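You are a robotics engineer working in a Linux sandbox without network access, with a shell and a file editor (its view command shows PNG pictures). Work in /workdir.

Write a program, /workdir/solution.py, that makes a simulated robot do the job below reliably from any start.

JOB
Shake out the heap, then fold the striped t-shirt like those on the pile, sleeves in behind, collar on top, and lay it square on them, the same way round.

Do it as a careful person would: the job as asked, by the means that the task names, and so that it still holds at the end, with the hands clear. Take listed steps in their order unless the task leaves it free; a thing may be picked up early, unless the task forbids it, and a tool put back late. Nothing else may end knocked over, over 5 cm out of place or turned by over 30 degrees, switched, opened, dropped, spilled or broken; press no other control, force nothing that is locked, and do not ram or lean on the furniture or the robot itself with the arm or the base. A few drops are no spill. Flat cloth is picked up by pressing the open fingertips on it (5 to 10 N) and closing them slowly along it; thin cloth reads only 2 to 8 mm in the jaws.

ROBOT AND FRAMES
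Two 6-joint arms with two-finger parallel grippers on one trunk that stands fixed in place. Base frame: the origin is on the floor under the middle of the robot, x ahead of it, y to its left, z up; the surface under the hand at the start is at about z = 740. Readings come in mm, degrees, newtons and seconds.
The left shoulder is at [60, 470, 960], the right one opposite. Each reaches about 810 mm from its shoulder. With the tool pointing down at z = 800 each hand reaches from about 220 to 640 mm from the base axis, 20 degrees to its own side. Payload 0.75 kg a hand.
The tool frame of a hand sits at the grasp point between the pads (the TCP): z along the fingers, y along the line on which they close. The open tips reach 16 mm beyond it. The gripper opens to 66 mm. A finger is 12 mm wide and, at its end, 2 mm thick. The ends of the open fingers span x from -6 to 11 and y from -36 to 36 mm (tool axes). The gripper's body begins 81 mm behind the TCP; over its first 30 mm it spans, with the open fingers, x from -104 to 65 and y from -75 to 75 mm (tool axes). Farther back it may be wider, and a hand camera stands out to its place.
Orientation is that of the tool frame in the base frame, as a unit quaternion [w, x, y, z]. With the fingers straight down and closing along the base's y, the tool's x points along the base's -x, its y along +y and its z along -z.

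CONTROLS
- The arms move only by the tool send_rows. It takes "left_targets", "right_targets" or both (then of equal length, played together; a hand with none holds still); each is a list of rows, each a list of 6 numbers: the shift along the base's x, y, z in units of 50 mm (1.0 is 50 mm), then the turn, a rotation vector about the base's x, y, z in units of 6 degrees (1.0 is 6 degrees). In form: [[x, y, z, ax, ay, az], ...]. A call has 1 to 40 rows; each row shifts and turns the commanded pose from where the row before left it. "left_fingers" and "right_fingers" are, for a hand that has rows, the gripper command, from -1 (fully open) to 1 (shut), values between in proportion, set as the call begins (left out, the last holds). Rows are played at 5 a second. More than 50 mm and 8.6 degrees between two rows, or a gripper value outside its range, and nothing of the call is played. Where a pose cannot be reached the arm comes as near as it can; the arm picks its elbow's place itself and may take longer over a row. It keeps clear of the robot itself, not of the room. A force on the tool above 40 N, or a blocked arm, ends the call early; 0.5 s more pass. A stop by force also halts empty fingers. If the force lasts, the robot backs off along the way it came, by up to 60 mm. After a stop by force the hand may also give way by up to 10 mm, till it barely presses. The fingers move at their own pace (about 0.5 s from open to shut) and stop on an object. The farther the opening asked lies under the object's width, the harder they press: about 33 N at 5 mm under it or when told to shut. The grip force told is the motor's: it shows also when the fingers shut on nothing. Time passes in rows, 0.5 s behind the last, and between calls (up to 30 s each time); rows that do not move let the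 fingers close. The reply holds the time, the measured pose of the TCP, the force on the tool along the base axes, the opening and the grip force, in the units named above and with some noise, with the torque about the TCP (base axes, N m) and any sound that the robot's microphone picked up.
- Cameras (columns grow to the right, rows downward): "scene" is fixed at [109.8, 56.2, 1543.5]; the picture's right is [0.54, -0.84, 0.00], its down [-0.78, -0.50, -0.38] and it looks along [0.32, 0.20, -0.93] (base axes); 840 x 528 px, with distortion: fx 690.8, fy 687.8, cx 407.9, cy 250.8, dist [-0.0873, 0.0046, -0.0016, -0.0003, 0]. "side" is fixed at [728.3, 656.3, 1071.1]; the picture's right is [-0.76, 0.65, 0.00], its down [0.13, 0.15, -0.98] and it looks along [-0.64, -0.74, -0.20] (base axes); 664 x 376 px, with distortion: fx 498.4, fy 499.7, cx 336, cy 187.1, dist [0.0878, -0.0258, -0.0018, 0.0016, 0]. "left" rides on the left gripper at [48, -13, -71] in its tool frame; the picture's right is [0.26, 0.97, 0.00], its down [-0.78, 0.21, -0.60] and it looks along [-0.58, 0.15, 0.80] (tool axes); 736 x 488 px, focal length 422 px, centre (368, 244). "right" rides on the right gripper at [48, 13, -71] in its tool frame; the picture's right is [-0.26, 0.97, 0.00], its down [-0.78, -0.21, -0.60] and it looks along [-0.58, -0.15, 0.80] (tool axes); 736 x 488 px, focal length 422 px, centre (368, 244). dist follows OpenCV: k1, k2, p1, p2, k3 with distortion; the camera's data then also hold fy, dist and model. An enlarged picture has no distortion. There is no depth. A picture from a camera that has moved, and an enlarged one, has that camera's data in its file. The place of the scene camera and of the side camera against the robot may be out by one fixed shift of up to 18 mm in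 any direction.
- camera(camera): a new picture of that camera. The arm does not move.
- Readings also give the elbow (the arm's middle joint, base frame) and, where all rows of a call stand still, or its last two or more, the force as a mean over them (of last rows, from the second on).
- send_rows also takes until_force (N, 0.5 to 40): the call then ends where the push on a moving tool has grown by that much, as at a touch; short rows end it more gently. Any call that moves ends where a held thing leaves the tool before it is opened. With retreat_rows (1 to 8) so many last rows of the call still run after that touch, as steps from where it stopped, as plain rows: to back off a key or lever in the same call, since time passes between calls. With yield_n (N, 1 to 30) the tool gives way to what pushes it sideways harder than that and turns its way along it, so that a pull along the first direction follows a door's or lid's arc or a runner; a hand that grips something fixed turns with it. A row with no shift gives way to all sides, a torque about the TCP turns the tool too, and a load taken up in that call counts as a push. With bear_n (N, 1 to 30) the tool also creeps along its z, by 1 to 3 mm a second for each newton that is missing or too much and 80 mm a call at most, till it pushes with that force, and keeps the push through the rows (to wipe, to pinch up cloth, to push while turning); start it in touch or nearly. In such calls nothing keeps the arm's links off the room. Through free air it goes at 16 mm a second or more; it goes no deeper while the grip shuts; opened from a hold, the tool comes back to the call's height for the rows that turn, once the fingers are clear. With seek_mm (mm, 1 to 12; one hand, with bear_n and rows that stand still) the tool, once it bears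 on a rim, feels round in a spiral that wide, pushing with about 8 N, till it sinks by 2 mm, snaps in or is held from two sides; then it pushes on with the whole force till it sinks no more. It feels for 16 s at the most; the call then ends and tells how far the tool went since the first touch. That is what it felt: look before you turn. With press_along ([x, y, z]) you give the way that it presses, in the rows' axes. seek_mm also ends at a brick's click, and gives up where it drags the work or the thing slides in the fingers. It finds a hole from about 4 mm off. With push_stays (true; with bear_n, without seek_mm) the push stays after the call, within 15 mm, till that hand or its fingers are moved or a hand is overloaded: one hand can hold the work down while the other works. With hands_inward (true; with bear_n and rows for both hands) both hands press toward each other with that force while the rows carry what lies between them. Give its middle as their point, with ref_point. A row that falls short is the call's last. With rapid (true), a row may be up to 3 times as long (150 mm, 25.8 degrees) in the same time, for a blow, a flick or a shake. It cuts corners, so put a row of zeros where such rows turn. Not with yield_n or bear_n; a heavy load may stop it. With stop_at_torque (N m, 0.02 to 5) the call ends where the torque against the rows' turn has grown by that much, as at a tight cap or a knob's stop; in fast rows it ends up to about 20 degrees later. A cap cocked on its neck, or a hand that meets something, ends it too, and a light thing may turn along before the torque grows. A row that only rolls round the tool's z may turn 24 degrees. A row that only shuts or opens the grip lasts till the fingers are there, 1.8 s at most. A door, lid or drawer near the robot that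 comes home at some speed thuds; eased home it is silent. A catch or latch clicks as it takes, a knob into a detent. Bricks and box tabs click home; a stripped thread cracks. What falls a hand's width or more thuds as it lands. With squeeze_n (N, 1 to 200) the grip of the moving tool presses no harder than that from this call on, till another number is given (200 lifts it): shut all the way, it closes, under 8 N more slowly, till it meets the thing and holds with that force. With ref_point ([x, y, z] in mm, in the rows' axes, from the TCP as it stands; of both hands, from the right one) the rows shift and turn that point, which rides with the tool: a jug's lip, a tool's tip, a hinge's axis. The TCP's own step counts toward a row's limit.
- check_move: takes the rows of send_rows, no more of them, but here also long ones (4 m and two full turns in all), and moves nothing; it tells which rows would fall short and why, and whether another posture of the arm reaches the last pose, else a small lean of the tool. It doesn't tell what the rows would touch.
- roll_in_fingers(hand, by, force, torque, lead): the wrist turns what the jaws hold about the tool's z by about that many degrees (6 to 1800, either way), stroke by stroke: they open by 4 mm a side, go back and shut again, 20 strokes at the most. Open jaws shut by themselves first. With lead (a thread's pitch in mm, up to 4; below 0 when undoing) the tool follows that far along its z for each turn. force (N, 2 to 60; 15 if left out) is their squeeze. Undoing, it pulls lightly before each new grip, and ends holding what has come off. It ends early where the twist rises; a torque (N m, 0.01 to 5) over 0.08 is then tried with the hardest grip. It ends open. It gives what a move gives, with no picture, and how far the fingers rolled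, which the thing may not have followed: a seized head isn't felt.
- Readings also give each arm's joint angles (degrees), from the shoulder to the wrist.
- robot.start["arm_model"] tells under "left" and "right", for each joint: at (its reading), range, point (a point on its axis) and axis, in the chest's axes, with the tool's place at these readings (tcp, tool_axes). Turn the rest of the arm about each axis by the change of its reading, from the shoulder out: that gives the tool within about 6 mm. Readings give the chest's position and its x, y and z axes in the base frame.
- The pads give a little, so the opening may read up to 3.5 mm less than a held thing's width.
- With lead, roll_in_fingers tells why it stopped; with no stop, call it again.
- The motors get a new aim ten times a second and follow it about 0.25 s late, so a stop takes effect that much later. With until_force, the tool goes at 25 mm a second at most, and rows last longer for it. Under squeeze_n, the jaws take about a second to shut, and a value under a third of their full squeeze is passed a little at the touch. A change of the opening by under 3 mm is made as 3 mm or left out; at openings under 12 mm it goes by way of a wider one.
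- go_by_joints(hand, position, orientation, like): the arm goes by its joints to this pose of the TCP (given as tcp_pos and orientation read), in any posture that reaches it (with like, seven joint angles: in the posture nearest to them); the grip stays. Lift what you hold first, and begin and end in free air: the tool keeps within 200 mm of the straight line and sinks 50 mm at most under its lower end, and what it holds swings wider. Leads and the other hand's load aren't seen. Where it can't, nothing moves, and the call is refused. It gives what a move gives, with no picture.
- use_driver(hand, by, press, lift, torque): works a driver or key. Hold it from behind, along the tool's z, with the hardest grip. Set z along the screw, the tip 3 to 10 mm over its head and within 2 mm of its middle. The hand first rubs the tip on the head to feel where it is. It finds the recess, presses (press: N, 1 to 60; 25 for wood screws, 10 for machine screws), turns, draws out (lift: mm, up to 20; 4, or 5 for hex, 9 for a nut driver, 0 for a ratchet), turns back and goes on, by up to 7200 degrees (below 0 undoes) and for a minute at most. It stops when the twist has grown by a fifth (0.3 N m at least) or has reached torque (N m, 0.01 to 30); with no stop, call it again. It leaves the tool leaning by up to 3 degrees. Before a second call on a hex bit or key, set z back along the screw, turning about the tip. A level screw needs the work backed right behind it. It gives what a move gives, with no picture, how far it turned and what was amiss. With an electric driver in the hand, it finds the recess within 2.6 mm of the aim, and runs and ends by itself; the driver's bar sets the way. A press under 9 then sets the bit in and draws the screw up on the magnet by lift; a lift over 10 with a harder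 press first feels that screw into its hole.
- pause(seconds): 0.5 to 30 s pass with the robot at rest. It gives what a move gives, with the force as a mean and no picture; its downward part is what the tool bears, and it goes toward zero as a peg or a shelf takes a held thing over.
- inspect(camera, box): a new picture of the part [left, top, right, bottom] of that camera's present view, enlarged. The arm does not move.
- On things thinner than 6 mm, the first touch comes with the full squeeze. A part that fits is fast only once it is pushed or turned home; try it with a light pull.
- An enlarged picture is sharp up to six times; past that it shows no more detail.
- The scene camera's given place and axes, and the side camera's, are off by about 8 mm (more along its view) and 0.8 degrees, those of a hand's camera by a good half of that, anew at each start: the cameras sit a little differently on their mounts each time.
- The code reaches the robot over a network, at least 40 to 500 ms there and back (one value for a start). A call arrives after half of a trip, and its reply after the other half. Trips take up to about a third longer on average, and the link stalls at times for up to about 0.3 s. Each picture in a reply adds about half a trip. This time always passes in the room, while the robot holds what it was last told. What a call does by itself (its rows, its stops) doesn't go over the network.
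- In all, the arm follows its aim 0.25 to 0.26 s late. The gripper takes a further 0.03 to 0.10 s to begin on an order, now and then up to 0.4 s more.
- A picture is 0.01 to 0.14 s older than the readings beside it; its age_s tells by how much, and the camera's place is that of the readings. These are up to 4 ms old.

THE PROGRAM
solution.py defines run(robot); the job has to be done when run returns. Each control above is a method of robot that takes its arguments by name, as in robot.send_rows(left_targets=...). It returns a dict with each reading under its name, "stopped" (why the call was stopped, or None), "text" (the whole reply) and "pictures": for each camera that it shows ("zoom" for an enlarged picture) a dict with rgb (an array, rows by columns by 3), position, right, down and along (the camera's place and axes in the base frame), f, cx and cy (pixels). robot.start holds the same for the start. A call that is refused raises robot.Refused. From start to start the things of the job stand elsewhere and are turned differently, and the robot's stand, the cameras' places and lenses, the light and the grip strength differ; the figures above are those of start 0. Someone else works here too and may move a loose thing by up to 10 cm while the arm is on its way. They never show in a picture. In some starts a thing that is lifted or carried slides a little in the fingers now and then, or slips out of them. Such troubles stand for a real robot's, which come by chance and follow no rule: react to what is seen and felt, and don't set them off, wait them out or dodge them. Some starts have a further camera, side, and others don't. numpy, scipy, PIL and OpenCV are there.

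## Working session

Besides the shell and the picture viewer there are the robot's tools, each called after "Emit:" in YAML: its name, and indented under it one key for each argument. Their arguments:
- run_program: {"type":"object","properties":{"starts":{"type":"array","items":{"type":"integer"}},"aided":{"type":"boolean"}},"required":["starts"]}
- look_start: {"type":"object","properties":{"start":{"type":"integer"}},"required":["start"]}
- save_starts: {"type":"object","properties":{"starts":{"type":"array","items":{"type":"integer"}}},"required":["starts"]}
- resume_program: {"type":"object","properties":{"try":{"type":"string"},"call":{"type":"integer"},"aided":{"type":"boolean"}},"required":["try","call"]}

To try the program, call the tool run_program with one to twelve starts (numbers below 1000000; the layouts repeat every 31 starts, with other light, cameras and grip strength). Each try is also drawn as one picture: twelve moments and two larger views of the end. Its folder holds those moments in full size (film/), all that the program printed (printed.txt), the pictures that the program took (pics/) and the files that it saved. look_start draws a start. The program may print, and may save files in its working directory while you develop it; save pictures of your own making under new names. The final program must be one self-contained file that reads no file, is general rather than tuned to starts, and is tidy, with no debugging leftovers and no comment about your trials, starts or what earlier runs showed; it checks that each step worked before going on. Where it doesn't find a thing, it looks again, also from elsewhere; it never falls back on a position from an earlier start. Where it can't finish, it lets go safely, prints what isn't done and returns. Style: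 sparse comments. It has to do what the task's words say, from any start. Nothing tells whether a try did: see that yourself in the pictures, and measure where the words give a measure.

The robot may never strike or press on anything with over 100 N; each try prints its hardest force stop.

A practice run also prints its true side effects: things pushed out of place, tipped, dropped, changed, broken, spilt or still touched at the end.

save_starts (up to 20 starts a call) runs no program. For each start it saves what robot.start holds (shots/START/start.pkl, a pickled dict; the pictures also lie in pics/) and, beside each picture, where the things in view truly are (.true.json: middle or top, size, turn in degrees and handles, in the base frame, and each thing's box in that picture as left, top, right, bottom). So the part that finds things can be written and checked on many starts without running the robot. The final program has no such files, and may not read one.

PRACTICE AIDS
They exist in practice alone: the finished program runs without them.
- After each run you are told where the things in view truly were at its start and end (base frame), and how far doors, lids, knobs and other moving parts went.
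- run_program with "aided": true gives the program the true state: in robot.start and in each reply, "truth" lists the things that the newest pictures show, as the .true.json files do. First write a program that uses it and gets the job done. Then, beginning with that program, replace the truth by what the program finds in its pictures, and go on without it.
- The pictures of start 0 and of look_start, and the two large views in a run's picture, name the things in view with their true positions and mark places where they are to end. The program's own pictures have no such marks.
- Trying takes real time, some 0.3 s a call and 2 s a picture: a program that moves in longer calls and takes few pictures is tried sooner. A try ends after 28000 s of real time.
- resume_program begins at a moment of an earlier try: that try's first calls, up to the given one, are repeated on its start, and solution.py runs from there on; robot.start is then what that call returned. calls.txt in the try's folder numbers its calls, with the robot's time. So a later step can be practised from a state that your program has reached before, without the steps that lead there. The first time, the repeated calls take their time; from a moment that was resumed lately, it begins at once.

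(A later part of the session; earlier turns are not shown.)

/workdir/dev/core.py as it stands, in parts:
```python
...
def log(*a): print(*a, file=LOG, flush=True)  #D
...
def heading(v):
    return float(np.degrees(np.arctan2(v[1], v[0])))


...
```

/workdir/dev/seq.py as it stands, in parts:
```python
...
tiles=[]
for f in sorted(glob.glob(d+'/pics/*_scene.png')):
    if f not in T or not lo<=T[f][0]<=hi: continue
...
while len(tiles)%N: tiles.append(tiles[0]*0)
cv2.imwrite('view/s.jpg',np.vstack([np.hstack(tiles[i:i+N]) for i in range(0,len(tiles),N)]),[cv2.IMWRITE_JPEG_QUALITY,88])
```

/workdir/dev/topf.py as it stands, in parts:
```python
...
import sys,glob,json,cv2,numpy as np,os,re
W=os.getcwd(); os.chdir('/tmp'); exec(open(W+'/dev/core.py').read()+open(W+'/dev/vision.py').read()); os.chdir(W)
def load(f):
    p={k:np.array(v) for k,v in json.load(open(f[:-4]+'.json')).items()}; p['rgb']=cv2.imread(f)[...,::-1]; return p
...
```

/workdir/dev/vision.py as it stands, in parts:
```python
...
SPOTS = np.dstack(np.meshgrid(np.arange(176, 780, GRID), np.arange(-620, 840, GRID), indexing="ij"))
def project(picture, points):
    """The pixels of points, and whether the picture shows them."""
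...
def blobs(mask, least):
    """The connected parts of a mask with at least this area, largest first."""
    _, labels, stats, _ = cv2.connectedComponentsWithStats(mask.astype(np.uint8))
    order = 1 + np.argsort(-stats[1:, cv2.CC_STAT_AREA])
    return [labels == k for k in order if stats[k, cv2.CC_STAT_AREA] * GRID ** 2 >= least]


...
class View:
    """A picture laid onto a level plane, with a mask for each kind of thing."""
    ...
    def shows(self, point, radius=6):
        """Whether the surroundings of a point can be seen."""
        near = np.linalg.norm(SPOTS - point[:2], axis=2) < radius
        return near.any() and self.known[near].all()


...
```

```bash
cd /workdir && paste <(sed -n 1,24p runs/035_start299/calls.txt) <(sed -n 1,24p runs/035_start301/calls.txt) <(sed -n 1,24p runs/035_start292/calls.txt); ls runs/035_start292/film runs/035_start292/pics | head -30; python3 - <<'E'
import cv2,glob,numpy as np
fs=[f for f in sorted(glob.glob('runs/035_start292/pics/*.png')) if 'scene' not in f and '/000' not in f][:4]
print(fs)
ims=[cv2.resize(cv2.imread(f),(552,366)) for f in fs]
cv2.imwrite('view/m.jpg',np.vstack([np.hstack(ims[:2]),np.hstack(ims[2:])]))
E
```

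```text
1 1.9 s go_by_joints	1 2.1 s go_by_joints	1 2.2 s go_by_joints
2 4.3 s go_by_joints	2 4.3 s go_by_joints	2 4.4 s go_by_joints
3 5.0 s send_rows	3 5.0 s send_rows	3 5.2 s send_rows
4 5.1 s camera	4 5.1 s camera	4 5.4 s camera
5 6.0 s send_rows	5 5.9 s send_rows	5 6.3 s send_rows
6 6.1 s camera	6 6.0 s camera	6 6.4 s camera
7 10.2 s send_rows	7 9.7 s send_rows	7 10.4 s send_rows
8 10.3 s camera	8 9.8 s camera	8 10.6 s camera
9 10.4 s camera	9 9.9 s camera	9 10.8 s camera
10 12.7 s send_rows	10 12.0 s send_rows	10 13.0 s send_rows
11 14.6 s send_rows	11 17.6 s send_rows	11 18.6 s send_rows
12 15.8 s send_rows	12 18.8 s send_rows	12 19.9 s send_rows
13 18.2 s send_rows	13 21.2 s send_rows	13 22.6 s send_rows
14 21.1 s send_rows	14 24.1 s send_rows	14 23.5 s send_rows
15 24.9 s send_rows	15 27.9 s send_rows	15 28.0 s send_rows
16 26.1 s send_rows	16 28.9 s send_rows	16 29.8 s send_rows
17 27.3 s send_rows	17 30.0 s send_rows	17 30.7 s send_rows
18 30.3 s send_rows	18 33.0 s send_rows	18 32.4 s send_rows
19 30.4 s camera	19 33.0 s camera	19 35.4 s send_rows
20 33.8 s send_rows	20 36.5 s send_rows	20 38.6 s send_rows
21 33.9 s camera	21 36.5 s camera	21 39.5 s go_by_joints
22 34.1 s camera	22 36.7 s camera	22 40.3 s go_by_joints
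23 35.8 s send_rows	23 38.2 s send_rows	23 41.2 s send_rows
24 41.4 s send_rows	24 43.8 s send_rows	24 41.3 s camera
runs/035_start292/film:
00_0s.png
01_28s.png
02_60s.png
03_93s.png
04_133s.png
05_171s.png
06_256s.png
07_319s.png
08_378s.png
09_417s.png
10_455s.png
11_490s.png

runs/035_start292/pics:
000_left.json
000_left.png
000_right.json
000_right.png
000_scene.json
000_scene.png
000_side.json
000_side.png
005_scene.json
005_scene.png
007_scene.json
007_scene.png
009_left.json
009_left.png
010_right.json
['runs/035_start292/pics/009_left.png', 'runs/035_start292/pics/010_right.png', 'runs/035_start292/pics/032_left.png', 'runs/035_start292/pics/033_right.png']
```

View /workdir/view/m.jpg

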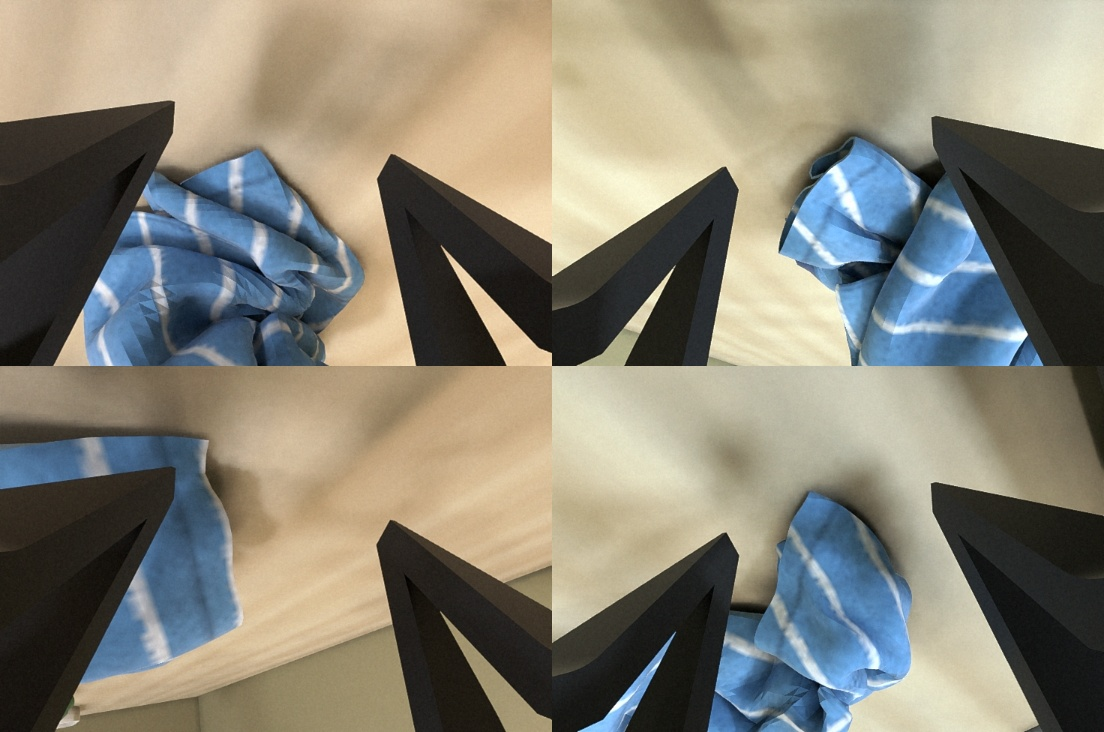

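```bash
cd /workdir && for s in 031_start204 031_start221 033_start252; do echo == $s; grep -m14 -E "^(heap|  ends|  peek|  grips|press|shut|!!|laid|TROUBLE)" runs/$s/log.txt | cut -c1-230; done; python3 - <<'E'
import glob,re,numpy as np
def nums(s): return np.array([float(x) for x in re.findall(r'-?\d+\.?\d*',s)])
for d in sorted(glob.glob('runs/03[2-4]_*')):
    L=open(d+'/log.txt').read().split('\n')
    i=[k for k,l in enumerate(L) if l.startswith('laid')]
    if not i: continue
    sh=nums([l for l in L[:i[0]] if l.startswith('shut')][-1]); la=nums(L[i[0]]); pk=[l for l in L[i[0]:] if l.startswith('  corners')][0]; c=nums(pk)
    print(d[5:],'shut w',sh[11],sh[21],'laid w',la[11],la[21],'ey',la[6],la[16],'Fy',la[9],la[19],'hem gap %.0f'%np.linalg.norm(c[:3]-c[3:6]))
E
```

```text
== 031_start204
heap t=6.1 real=10 l:[ 332.  561. 1072.] e[ 2.  1. -8.] F[10.  2.  4.] w66.0 r:[ 334. -560. 1072.] e[ 4. -0. -8.] F[11. -3.  4.] w66.0
  ends {'left': array([394., 222., 740.]), 'right': array([544.,  28., 740.])} (np.float64(-238.0), np.float64(398.0)) 29624
  peek left [394. 222. 740.] [ 7. -9.  0.]
  grips {'left': (array([535.,  44., 740.]), (-58.15131826942577, 22))}
press t=14.5 real=34 l:[538.  47. 744.] e[ 3.  2. 11.] F[-14.  12.  15.] w39.8 r:[ 334. -558. 1072.] e[ 4.  2. -8.] F[10. -4.  6.] w66.0
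shut t=16.5 real=97 l:[541.  47. 744.] e[ 6.  2. 11.] F[-3.  4. 13.] w3.4 r:[ 334. -558. 1072.] e[ 4.  2. -8.] F[ 9. -4.  5.] w66.0
  peek left [401. 213. 740.] [1. 3. 0.]
  peek right [478. -26. 740.] [ 2. 20.  0.]
  grips {'left': (array([417., 195., 740.]), (-53.78700041543981, 20)), 'right': (array([478.,  20., 740.]), (79.55013701371621, 30))}
press t=27.8 real=233 l:[419. 193. 744.] e[ 7. -5. 11.] F[ 4. -1. 20.] w39.9 r:[479.  22. 746.] e[ 5.  6. 13.] F[14. 14. 12.] w39.8
shut t=29.4 real=265 l:[417. 190. 745.] e[ 5. -8. 12.] F[-3. -1. 20.] w6.8 r:[477.  23. 746.] e[ 3.  7. 13.] F[ 6.  8. 13.] w5.2
laid t=39.6 real=519 l:[528. 197. 768.] e[-7. -8. -4.] F[-16.   5.   2.] w5.7 r:[ 528. -203.  769.] e[-7.  2. -3.] F[-16.  -4.   2.] w4.9
  peek left [266. 170. 740.] [13. -5.  0.]
  peek right [ 300. -132.  740.] [11. -3.  0.]
== 031_start221
heap t=6.4 real=11 l:[ 333.  560. 1073.] e[ 3.  0. -7.] F[9. 2. 3.] w66.0 r:[ 334. -561. 1072.] e[ 4. -1. -8.] F[12. -4.  4.] w66.0
  ends {'left': array([342., 246., 740.]), 'right': array([494.,  58., 740.])} (np.float64(-234.0), np.float64(404.0)) 29212
  peek left [342. 246. 740.] [ 5. -9.  0.]
  grips {'left': (array([365., 219., 740.]), (-44.2713870050393, 20)), 'right': (array([485.,  71., 740.]), (62.1893212581229, 32))}
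press t=15.0 real=50 l:[369. 217. 746.] e[ 8. -6. 13.] F[ 1.  3. 24.] w40.0 r:[488.  71. 746.] e[ 6.  5. 13.] F[17. 19. 10.] w40.0
shut t=20.7 real=159 l:[368. 214. 746.] e[ 7. -9. 13.] F[ 1.  0. 20.] w7.5 r:[490.  68. 746.] e[ 8.  2. 13.] F[ 4.  2. 10.] w2.7
!! t=22.8 real=195 l:[357. 227. 831.] e[ -73.   22. -359.] F[-2.  1. -0.] w4.4 r:[476.  49. 813.] e[  46.  254. -377.] F[10. 12.  2.] w0.0
TROUBLE shake_out a move was cut short (stopped in row 4 (right hand): the held thing left the tool; the commanded pose is now the measured one)
heap t=35.4 real=248 l:[ 330.  559. 1079.] e[ 0. -1. -1.] F[ 2. -0.  5.] w44.5 r:[ 330. -559. 1080.] e[-0.  1.  0.] F[1. 1. 7.] w45.2
  ends {'left': array([471., 235., 740.]), 'right': array([492.,  67., 740.])} (np.float64(-234.0), np.float64(404.0)) 32060
  peek left [471. 235. 740.] [-38.  12.   0.]
  peek left [433. 247. 740.] [ 4. -4.  0.]
  grips {'left': (array([419., 225., 740.]), (-65.0, 20)), 'right': (array([442.,  97., 740.]), (60.0, 32))}
press t=45.5 real=294 l:[422. 222. 745.] e[ 8. -6. 12.] F[ 3. -0. 23.] w29.8 r:[443. 100. 749.] e[ 4.  8. 16.] F[10. 14. 13.] w30.3
== 033_start252
heap t=6.6 real=9 l:[ 333.  560. 1073.] e[ 3.  0. -7.] F[10.  2.  3.] w66.0 r:[ 333. -560. 1072.] e[ 3. -0. -8.] F[11. -3.  6.] w66.0
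  ends {'left': array([354., 242., 740.]), 'right': array([506.,  52., 740.])} (np.float64(-240.0), np.float64(404.0)) 30800
  peek left [354. 242. 740.] [ -9. -11.   0.]
  grips {'left': (array([364., 213., 740.]), (-43.42645075051401, 20)), 'right': (array([484.,  63., 740.]), (60.8084098640098, 32))}
press t=16.1 real=32 l:[367. 210. 747.] e[ 8. -7. 14.] F[ 4.  0. 26.] w39.8 r:[484.  63. 745.] e[ 4.  4. 12.] F[11. 12. 12.] w39.8
shut t=22.4 real=101 l:[366. 207. 747.] e[  7. -10.  14.] F[-2. -0. 20.] w4.3 r:[494.  55. 744.] e[14. -4. 11.] F[ 7.  2. 12.] w0.0
press t=25.6 real=156 l:[366. 207. 747.] e[  7. -10.  14.] F[-1. -1. 20.] w4.3 r:[481.  70. 745.] e[ 7.  5. 16.] F[11. 12. 14.] w46.1
shut t=31.4 real=222 l:[366. 207. 747.] e[  7. -10.  14.] F[-2. -1. 22.] w4.3 r:[494.  60. 745.] e[20. -4. 16.] F[ 9.  0. 11.] w0.0
press t=34.6 real=259 l:[366. 207. 747.] e[  7. -10.  14.] F[-2. -1. 20.] w4.3 r:[475.  77. 745.] e[ 6.  6. 18.] F[11. 13. 15.] w52.3
shut t=40.4 real=317 l:[366. 207. 747.] e[  7. -10.  14.] F[-1. -2. 21.] w4.3 r:[488.  67. 744.] e[20. -5. 17.] F[ 5. -2. 14.] w0.5
TROUBLE shake_out the fingers did not catch the cloth
!! t=47.0 real=389 l:[366. 206. 749.] e[  7. -11.  16.] F[-0. -1.  1.] w45.4 r:[470.  78. 746.] e[ 2.  7. 19.] F[ 3.  4. 17.] w45.1
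heap t=61.9 real=446 l:[ 329.  560. 1076.] e[-1.  0. -4.] F[-6. -2. -6.] w45.4 r:[ 330. -562. 1070.] e[  0.  -2. -10.] F[-1. -1. -9.] w45.6
  ends {'left': array([352., 240., 740.]), 'right': array([504.,  56., 740.])} (np.float64(-240.0), np.float64(404.0)) 30688
032_start230 shut w 3.8 4.2 laid w 3.2 3.8 ey -1.0 2.0 Fy 6.0 -7.0 hem gap 306
032_start231 shut w 6.6 3.8 laid w 3.7 3.7 ey -3.0 3.0 Fy 5.0 -6.0 hem gap 308
032_start232 shut w 4.0 2.6 laid w 3.4 2.4 ey 0.0 -2.0 Fy 6.0 -9.0 hem gap 310
032_start233 shut w 4.4 2.7 laid w 3.8 2.7 ey -3.0 1.0 Fy 7.0 -8.0 hem gap 306
032_start234 shut w 4.1 3.3 laid w 3.7 3.0 ey 0.0 -1.0 Fy 8.0 -9.0 hem gap 295
032_start235 shut w 6.8 4.5 laid w 4.3 4.4 ey -2.0 2.0 Fy 5.0 -5.0 hem gap 310
032_start236 shut w 4.3 3.6 laid w 3.2 3.2 ey 2.0 1.0 Fy 6.0 -7.0 hem gap 301
032_start237 shut w 5.3 2.7 laid w 4.6 2.7 ey -3.0 3.0 Fy 5.0 -6.0 hem gap 312
032_start238 shut w 3.5 2.6 laid w 3.2 2.6 ey -0.0 -3.0 Fy 7.0 -6.0 hem gap 300
032_start239 shut w 3.8 2.9 laid w 3.5 2.7 ey -0.0 2.0 Fy 5.0 -6.0 hem gap 308
032_start240 shut w 4.5 3.4 laid w 2.8 3.2 ey 1.0 -1.0 Fy 7.0 -8.0 hem gap 307
032_start241 shut w 2.7 6.8 laid w 2.2 3.2 ey 2.0 1.0 Fy 8.0 -8.0 hem gap 289
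033_start242 shut w 6.3 3.8 laid w 3.5 3.5 ey 0.0 -1.0 Fy 6.0 -6.0 hem gap 305
033_start243 shut w 5.2 3.1 laid w 4.9 2.8 ey -12.0 5.0 Fy 4.0 -10.0 hem gap 316
033_start244 shut w 3.9 3.3 laid w 3.3 3.0 ey 0.0 2.0 Fy 7.0 -6.0 hem gap 304
033_start245 shut w 3.2 2.6 laid w 2.9 2.6 ey 2.0 -1.0 Fy 6.0 -8.0 hem gap 291
033_start246 shut w 4.1 6.1 laid w 3.7 3.7 ey 1.0 -2.0 Fy 8.0 -7.0 hem gap 302
033_start247 shut w 6.0 2.3 laid w 4.5 2.2 ey 0.0 1.0 Fy 7.0 -8.0 hem gap 302
033_start248 shut w 5.3 2.4 laid w 2.9 2.4 ey -0.0 -1.0 Fy 6.0 -9.0 hem gap 295
033_start249 shut w 4.3 3.5 laid w 4.1 3.2 ey -0.0 2.0 Fy 6.0 -7.0 hem gap 307
033_start250 shut w 4.0 2.6 laid w 3.8 2.6 ey 1.0 -1.0 Fy 6.0 -6.0 hem gap 302
033_start251 shut w 3.8 6.1 laid w 3.7 4.0 ey 2.0 -1.0 Fy 6.0 -7.0 hem gap 296
033_start252 shut w 7.4 3.1 laid w 7.0 3.1 ey -5.0 2.0 Fy 5.0 -6.0 hem gap 301
033_start253 shut w 4.0 3.2 laid w 4.0 3.2 ey -2.0 1.0 Fy 6.0 -6.0 hem gap 303
034_start254 shut w 4.5 4.2 laid w 3.8 3.8 ey 0.0 1.0 Fy 8.0 -7.0 hem gap 302
034_start255 shut w 3.5 3.8 laid w 3.5 3.5 ey 1.0 -1.0 Fy 7.0 -7.0 hem gap 304
034_start256 shut w 4.2 3.6 laid w 3.8 3.2 ey 1.0 1.0 Fy 7.0 -8.0 hem gap 297
034_start259 shut w 6.0 4.2 laid w 4.0 4.2 ey -6.0 5.0 Fy 3.0 -7.0 hem gap 310
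034_start260 shut w 4.3 3.1 laid w 3.8 2.9 ey 0.0 -1.0 Fy 6.0 -7.0 hem gap 308
034_start262 shut w 3.9 4.2 laid w 3.0 4.0 ey -1.0 2.0 Fy 5.0 -6.0 hem gap 301
034_start264 shut w 5.1 3.9 laid w 4.1 3.7 ey -2.0 -0.0 Fy 5.0 -6.0 hem gap 307
034_start266 shut w 4.6 3.8 laid w 3.8 3.2 ey 3.0 0.0 Fy 6.0 -5.0 hem gap 305
034_start267 shut w 6.7 4.2 laid w 4.8 4.0 ey -3.0 4.0 Fy 4.0 -5.0 hem gap 308
034_start271 shut w 7.2 4.2 laid w 6.5 4.2 ey -6.0 -4.0 Fy 7.0 -6.0 hem gap 308
034_start274 shut w 4.6 3.7 laid w 3.9 3.5 ey -0.0 -2.0 Fy 4.0 -11.0 hem gap 301
034_start283 shut w 4.6 4.1 laid w 4.1 3.5 ey -2.0 2.0 Fy 5.0 -6.0 hem gap 305
```

```bash
cd /workdir && cat > dev/stages.py <<'E'
"""stages.py run starts: the scene pictures from the shake-out on, one row a try (needs no log)."""
import sys,glob,json,cv2,numpy as np,os,re
W=os.getcwd(); os.chdir('/tmp'); exec(open(W+'/dev/core.py').read()+open(W+'/dev/vision.py').read()); os.chdir(W)
S=float(os.environ.get('S',2.3)); rows=[]
for s in sys.argv[2].split(','):
    d=f'runs/{sys.argv[1]}_start{s}'; tiles=[]; last=None
    for f in sorted(glob.glob(d+'/pics/*_scene.png'))[1:]:
        p={k:np.array(v) for k,v in json.load(open(f[:-4]+'.json')).items()}; im=cv2.imread(f); p['rgb']=im[...,::-1]
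        v=View(p,746); b=blobs(v.shirt,12000)
        if not b or (last is not None and (b[0]^last).sum()<0.06*last.sum()): continue
        last=b[0]; P=SPOTS[last]
        if len(P)*4<42000 and not tiles: continue
        y=(P[:,1].max()+P[:,1].min())/2; h=np.ptp(P[:,1])/2+20
        A,B=np.meshgrid(np.arange(690,170,-S),np.arange(y+h,y-h,-S),indexing='ij'); u,w,_=project(p,np.dstack([A,B,A*0+746]))
        im=cv2.remap(im,u.astype('f4'),w.astype('f4'),cv2.INTER_AREA); im=np.clip(im*(215/max(1,np.percentile(im,97))),0,255).astype('u1')
        for c,t in (((0,0,0),3),((255,255,255),1)): cv2.putText(im,s+' '+f[-13:-10],(2,14),0,0.45,c,t)
        tiles.append(np.pad(im,((0,2),(0,2),(0,0))))
    rows.append(np.hstack(tiles)[:,:1500])
w=max(r.shape[1] for r in rows)
cv2.imwrite('view/s.jpg',np.vstack([np.pad(r,((0,0),(0,w-r.shape[1]),(0,0))) for r in rows]),[cv2.IMWRITE_JPEG_QUALITY,88])
E
S=1.9 python3 dev/stages.py 035 295,299,294,293
```

```text
(no output)
```

View /workdir/view/s.jpg

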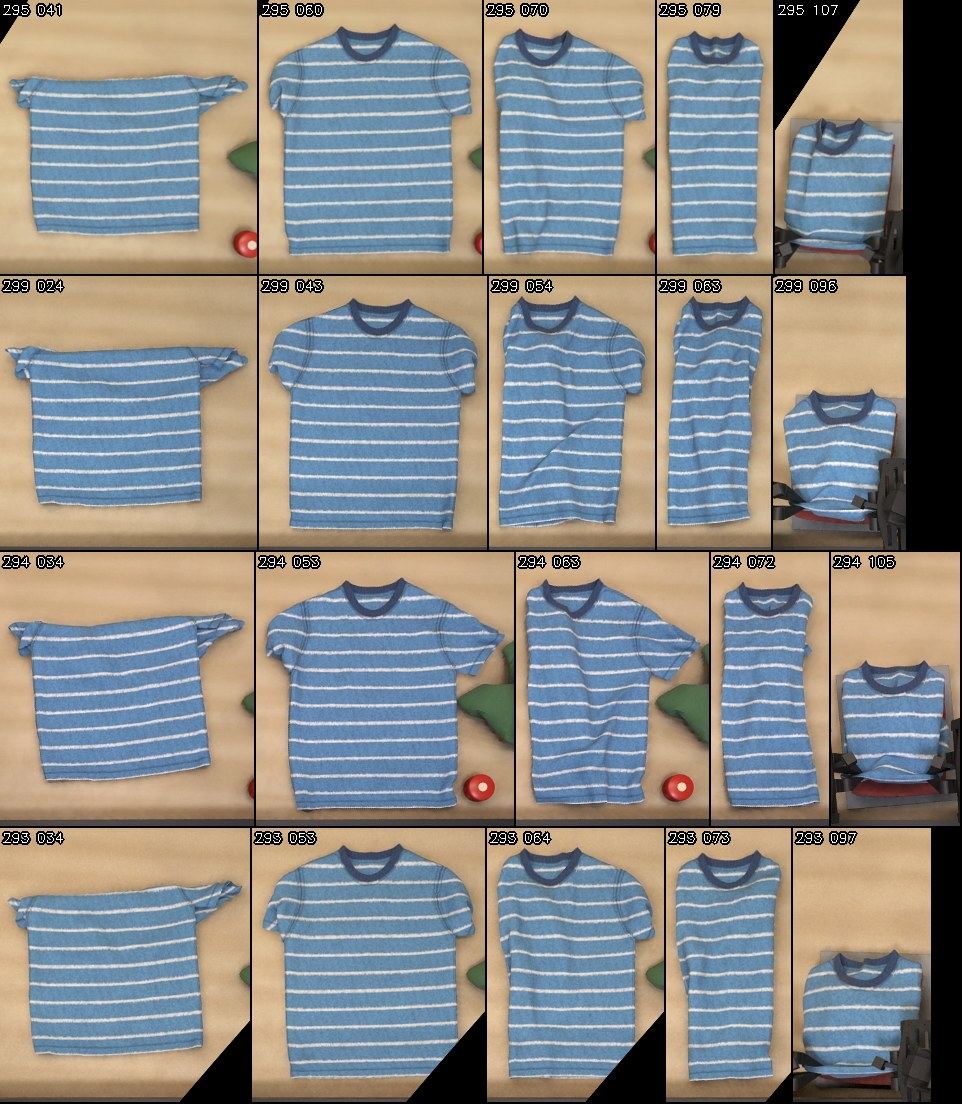

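```bash
cd /workdir && cat > /tmp/cw.py <<'E'
import sys,glob,json,cv2,numpy as np,os,re
W='/workdir'; os.chdir('/tmp'); exec(open(W+'/dev/core.py').read()+open(W+'/dev/vision.py').read()); os.chdir(W)
def load(f):
    p={k:np.array(v) for k,v in json.load(open(f[:-4]+'.json')).items()}; p['rgb']=cv2.imread(f)[...,::-1]; return p
for d in sorted(glob.glob('runs/03[345]_*')):
    hs=[f for f in sorted(glob.glob(d+'/pics/*_left.png')) if json.load(open(f[:-4]+'.json'))['position'][2]>1230 and '/000_' not in f]
    if not hs: continue
    def cw(v):
        b=blobs(v.navy,400)
        if not b: return None
        P=SPOTS[b[0]]; lo,hi=np.percentile(P[:,1],[2,98]); x=P[:,0].max()-12
        return '%3.0f%s'%(hi-lo,'' if all(v.shows(np.array([x,y])) for y in (lo-12,hi+12)) else '?')
    out=[]
    for f in [f for f in sorted(glob.glob(d+'/pics/*_scene.png')) if f<hs[0]][-6:]:
        v=View(load(f),829); b=blobs(v.shirt,3000)
        if b and SPOTS[b[0]][:,1].mean()>130 and len(SPOTS[b[0]])*4<52000 and blobs(v.red,15000)==[]: out.append(cw(v))
    print(d[5:],'hand',cw(View(load(hs[0]),823)),'scene',*out)
E
python3 /tmp/cw.py; tail -42 runs/035_start290/calls.txt | tr '\n' '|'
```

```text
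033_start242 hand 104? scene 102 104 106
033_start243 hand 100 scene 102 102 104
033_start244 hand 104 scene  98 100
033_start245 hand 102 scene 106 106
033_start246 hand  98 scene 100 102
033_start247 hand  94 scene  90  94
033_start248 hand 106 scene 106 104 104 106? 106
033_start249 hand 104 scene  59  60  66
033_start250 hand 100 scene  94  98 100
033_start251 hand  92 scene  66  55  58
033_start252 hand  78 scene  84  83
033_start253 hand 102 scene 102 104
034_start254 hand 108 scene 108 110
034_start255 hand 100 scene 102? 104? 108
034_start256 hand 106 scene 102 100 102
034_start259 hand 101 scene 100 101
034_start260 hand 103 scene 106 106
034_start262 hand 110 scene 108 108
034_start264 hand  92 scene  94  95  94
034_start266 hand 106 scene 102 107
034_start267 hand 102 scene 102  80
034_start271 hand  70 scene  47 100  96  64
034_start274 hand 106 scene 106 108 105 106 106
034_start283 hand 105 scene 108 106
035_start290 hand 106? scene 104?
035_start291 hand 102 scene 101?
035_start293 hand 104? scene 104
035_start294 hand 108 scene 106
035_start295 hand  68 scene  76
035_start296 hand 108 scene 104 102 102
035_start297 hand 104 scene 101 102
035_start298 hand 100 scene  96
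035_start299 hand 110 scene 104
035_start300 hand 106 scene 100
035_start301 hand 102 scene 100
91 193.0 s send_rows|92 193.0 s camera|93 194.8 s send_rows|94 198.8 s send_rows|95 201.3 s send_rows|96 202.3 s send_rows|97 204.1 s send_rows|98 204.9 s send_rows|99 207.9 s send_rows|100 208.7 s send_rows|101 209.5 s go_by_joints|102 210.3 s go_by_joints|103 211.1 s send_rows|104 211.2 s camera|105 214.1 s send_rows|106 214.1 s camera|107 215.8 s send_rows|108 215.9 s camera|109 218.2 s send_rows|110 218.3 s camera|111 219.4 s send_rows|112 219.4 s camera|113 222.4 s send_rows|114 226.2 s send_rows|115 229.4 s send_rows|116 233.2 s send_rows|117 234.0 s go_by_joints|118 236.8 s send_rows|119 236.9 s camera|120 239.8 s send_rows|121 243.6 s send_rows|122 246.6 s send_rows|123 250.3 s send_rows|124 251.1 s go_by_joints|125 253.3 s send_rows|126 257.3 s send_rows|127 261.1 s send_rows|128 264.9 s send_rows|129 265.7 s go_by_joints|130 268.5 s send_rows|131 268.5 s camera|132 271.6 s send_rows|
```

View /workdir/runs/035_start290/film.png

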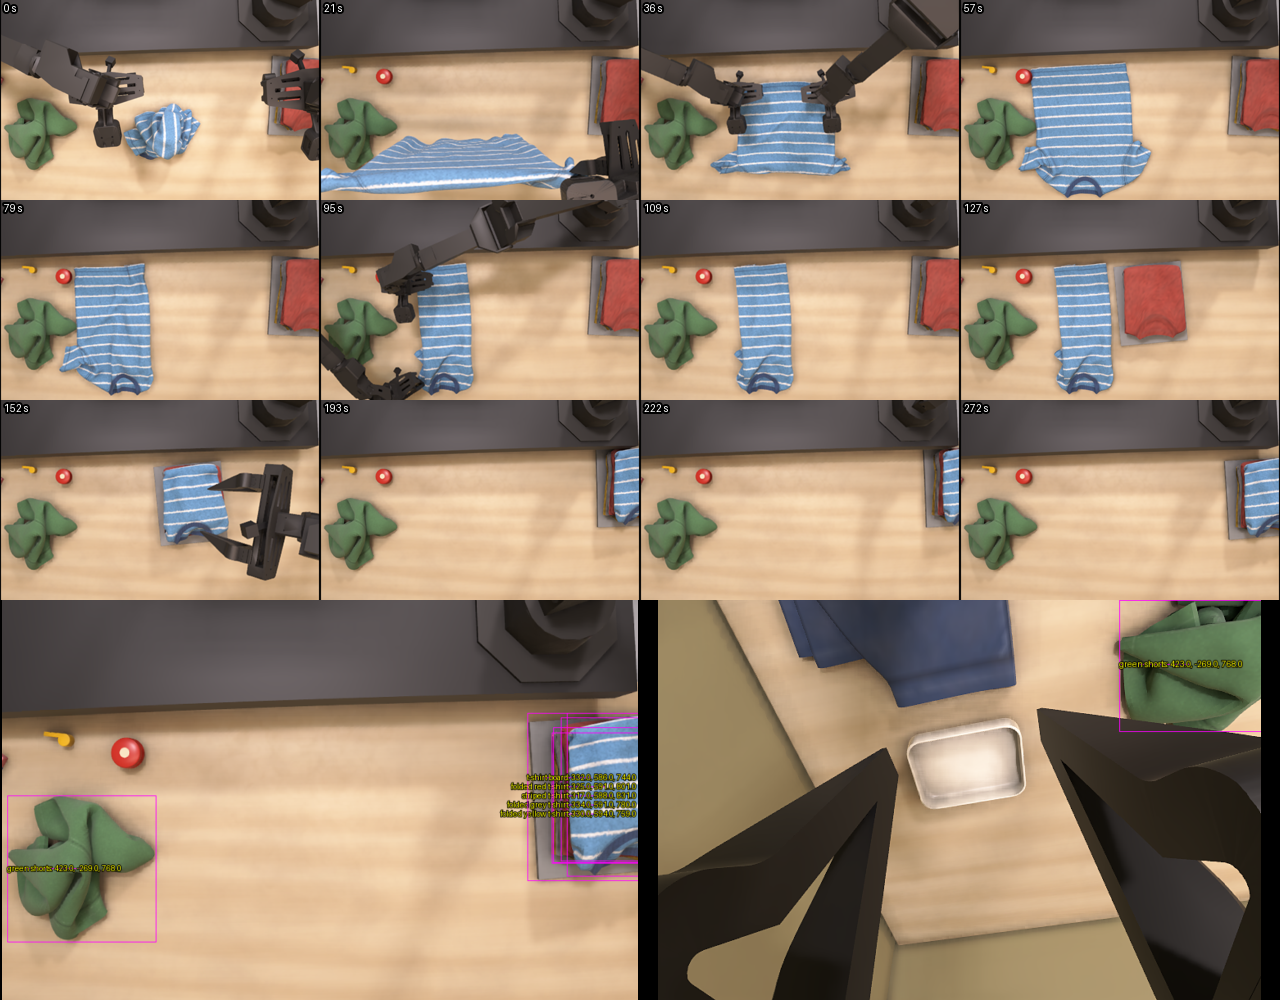

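```bash
cd /workdir && for a in "031 205 100 999" "031 212 100 999" "031 217 80 999" "031 221 0 999" "032 234 100 999"; do set -- $a; S=4 N=11 python3 dev/seq.py $@; cp view/s.jpg /tmp/s_$2.jpg; done; python3 - <<'E'
import cv2,numpy as np
ims=[cv2.imread(f'/tmp/s_{s}.jpg') for s in (205,212,217,221,234)]
cv2.imwrite('view/s.jpg',np.vstack([np.pad(i,((0,8),(0,0),(0,0)),constant_values=255) for i in ims]))
E
```

```text
(no output)
```

View /workdir/view/s.jpg

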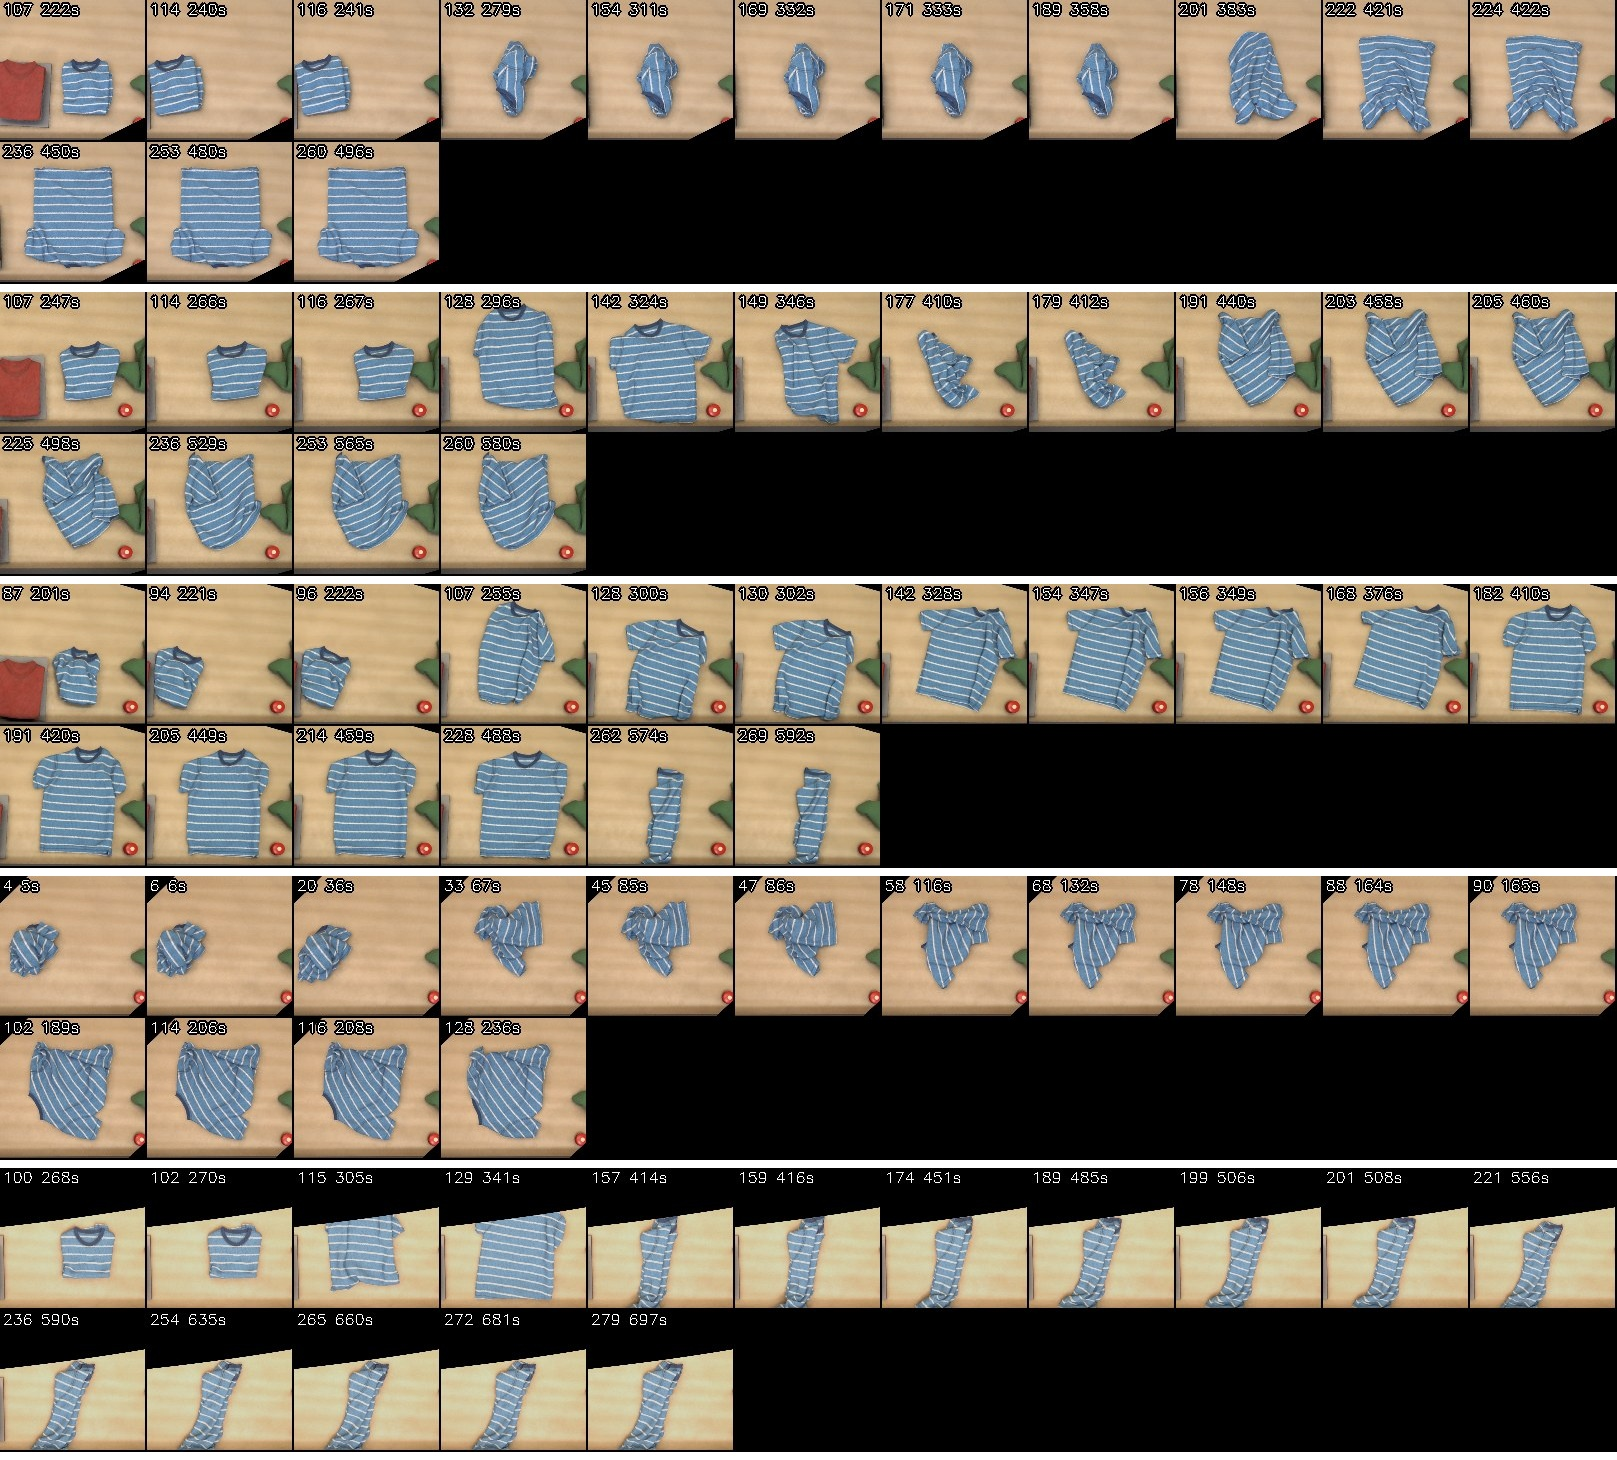

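```bash
cd /workdir && cat > /tmp/col.py <<'E'
import sys,glob,json,cv2,numpy as np,os,re
W='/workdir'; os.chdir('/tmp'); exec(open(W+'/dev/core.py').read()+open(W+'/dev/vision.py').read()); os.chdir(W)
def load(f):
    p={k:np.array(v) for k,v in json.load(open(f[:-4]+'.json')).items()}; p['rgb']=cv2.imread(f)[...,::-1]; return p
for d in sorted(glob.glob('runs/03[2345]_*'))+['runs/031_start205','runs/031_start221']:
    out=[]
    for f in sorted(glob.glob(d+'/pics/*_scene.png'))[1:]:
        v=View(load(f),746); b=blobs(v.shirt,12000)
        if not b: continue
        P=SPOTS[b[0]]
        if np.ptp(P[:,1])<300 or len(P)*4<70000: continue
        n=blobs(v.navy&b[0],200)
        if not n: out.append('-'); continue
        Q=SPOTS[n[0]]; c=Q.mean(0); A=SPOTS[v.navy&(np.linalg.norm(SPOTS-c,axis=2)<70)]
        w=np.ptp(np.percentile(Q[:,1],[2,98])); r=sorted(cv2.minAreaRect(Q.astype('f4'))[1])
        out.append('%.0f°/a%d/w%.0f/d%.0f'%(heading(c-P.mean(0)),len(Q)*4,w,r[0]))
    print(d[5:].replace('_start',' '),*out)
E
python3 /tmp/col.py
```

```text
032 230 - 2°/a1800/w86/d36
032 231 - -3°/a3332/w110/d65 10°/a3296/w106/d65
032 232 - 4°/a1344/w82/d28
032 233 - 1°/a3500/w108/d65 11°/a3400/w110/d61
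032 234 -3°/a2404/w92/d35 - - - -
032 235 - 2°/a3428/w108/d68 14°/a2864/w106/d62
032 236 - -2°/a3352/w108/d64
032 237 - -2°/a3412/w112/d67
032 238 - 4°/a3252/w108/d64 14°/a3084/w107/d59
032 239 - -1°/a3548/w110/d67
032 240 - -7°/a3520/w113/d65
032 241 - 3°/a3496/w110/d68 15°/a3300/w110/d62
033 242 - 0°/a3272/w108/d63 12°/a3172/w104/d60
033 243 - -1°/a3716/w114/d67
033 244 - -2°/a3592/w110/d69
033 245 - -3°/a3324/w107/d70 9°/a3328/w110/d68
033 246 5°/a328/w40/d8 -
033 247 - -3°/a3388/w108/d64
033 248 -8°/a2804/w110/d48 4°/a928/w68/d19
033 249 - -1°/a3316/w110/d62
033 250 - -
033 251 - -3°/a3524/w110/d67 8°/a3344/w114/d62
033 252 - -3°/a2948/w104/d65
033 253 - -
034 254 - -2°/a3352/w107/d62
034 255 - -
034 256 - -3°/a3172/w110/d59
034 259 - -3°/a3580/w116/d65
034 260 - -0°/a3484/w109/d66
034 262 - -3°/a3372/w104/d63
034 264 - 3°/a3508/w106/d66
034 266 - -4°/a1888/w102/d46
034 267 - -3°/a3192/w106/d64
034 271 - 1°/a3368/w108/d62 12°/a3108/w107/d57 8°/a2936/w106/d56 19°/a3472/w102/d72 19°/a3480/w102/d72 29°/a204/w18/d11 8°/a3440/w110/d66 17°/a3028/w106/d60
034 274 - 2°/a3344/w108/d64
034 283 - -6°/a3500/w110/d67
035 290 - -0°/a3508/w114/d66 12°/a3232/w96/d67
035 291 - -
035 292 146°/a2392/w68/d52 146°/a2436/w68/d52 137°/a2916/w80/d64 145°/a3032/w94/d82 145°/a3024/w94/d81 152°/a2748/w95/d67 -179°/a1212/w84/d29 -179°/a1204/w84/d29 -179°/a1220/w84/d29 178°/a2640/w96/d58 - - - - -
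035 293 - -0°/a3500/w110/d65
035 294 - 1°/a3396/w108/d65 12°/a3040/w106/d69
035 295 - 1°/a3340/w108/d62
035 296 - -0°/a3168/w106/d62
035 297 - -2°/a3492/w106/d65
035 298 - -4°/a2828/w100/d57 7°/a3056/w112/d54
035 299 - -3°/a3396/w110/d64
035 300 11°/a432/w24/d24 -
035 301 - -0°/a3392/w108/d65
031 205 - -3°/a3408/w108/d65 - - 178°/a656/w55/d15 178°/a676/w57/d16 178°/a664/w57/d15
031 221 118°/a1328/w51/d21 118°/a1336/w52/d21 118°/a1340/w52/d21 126°/a1152/w34/d17
```

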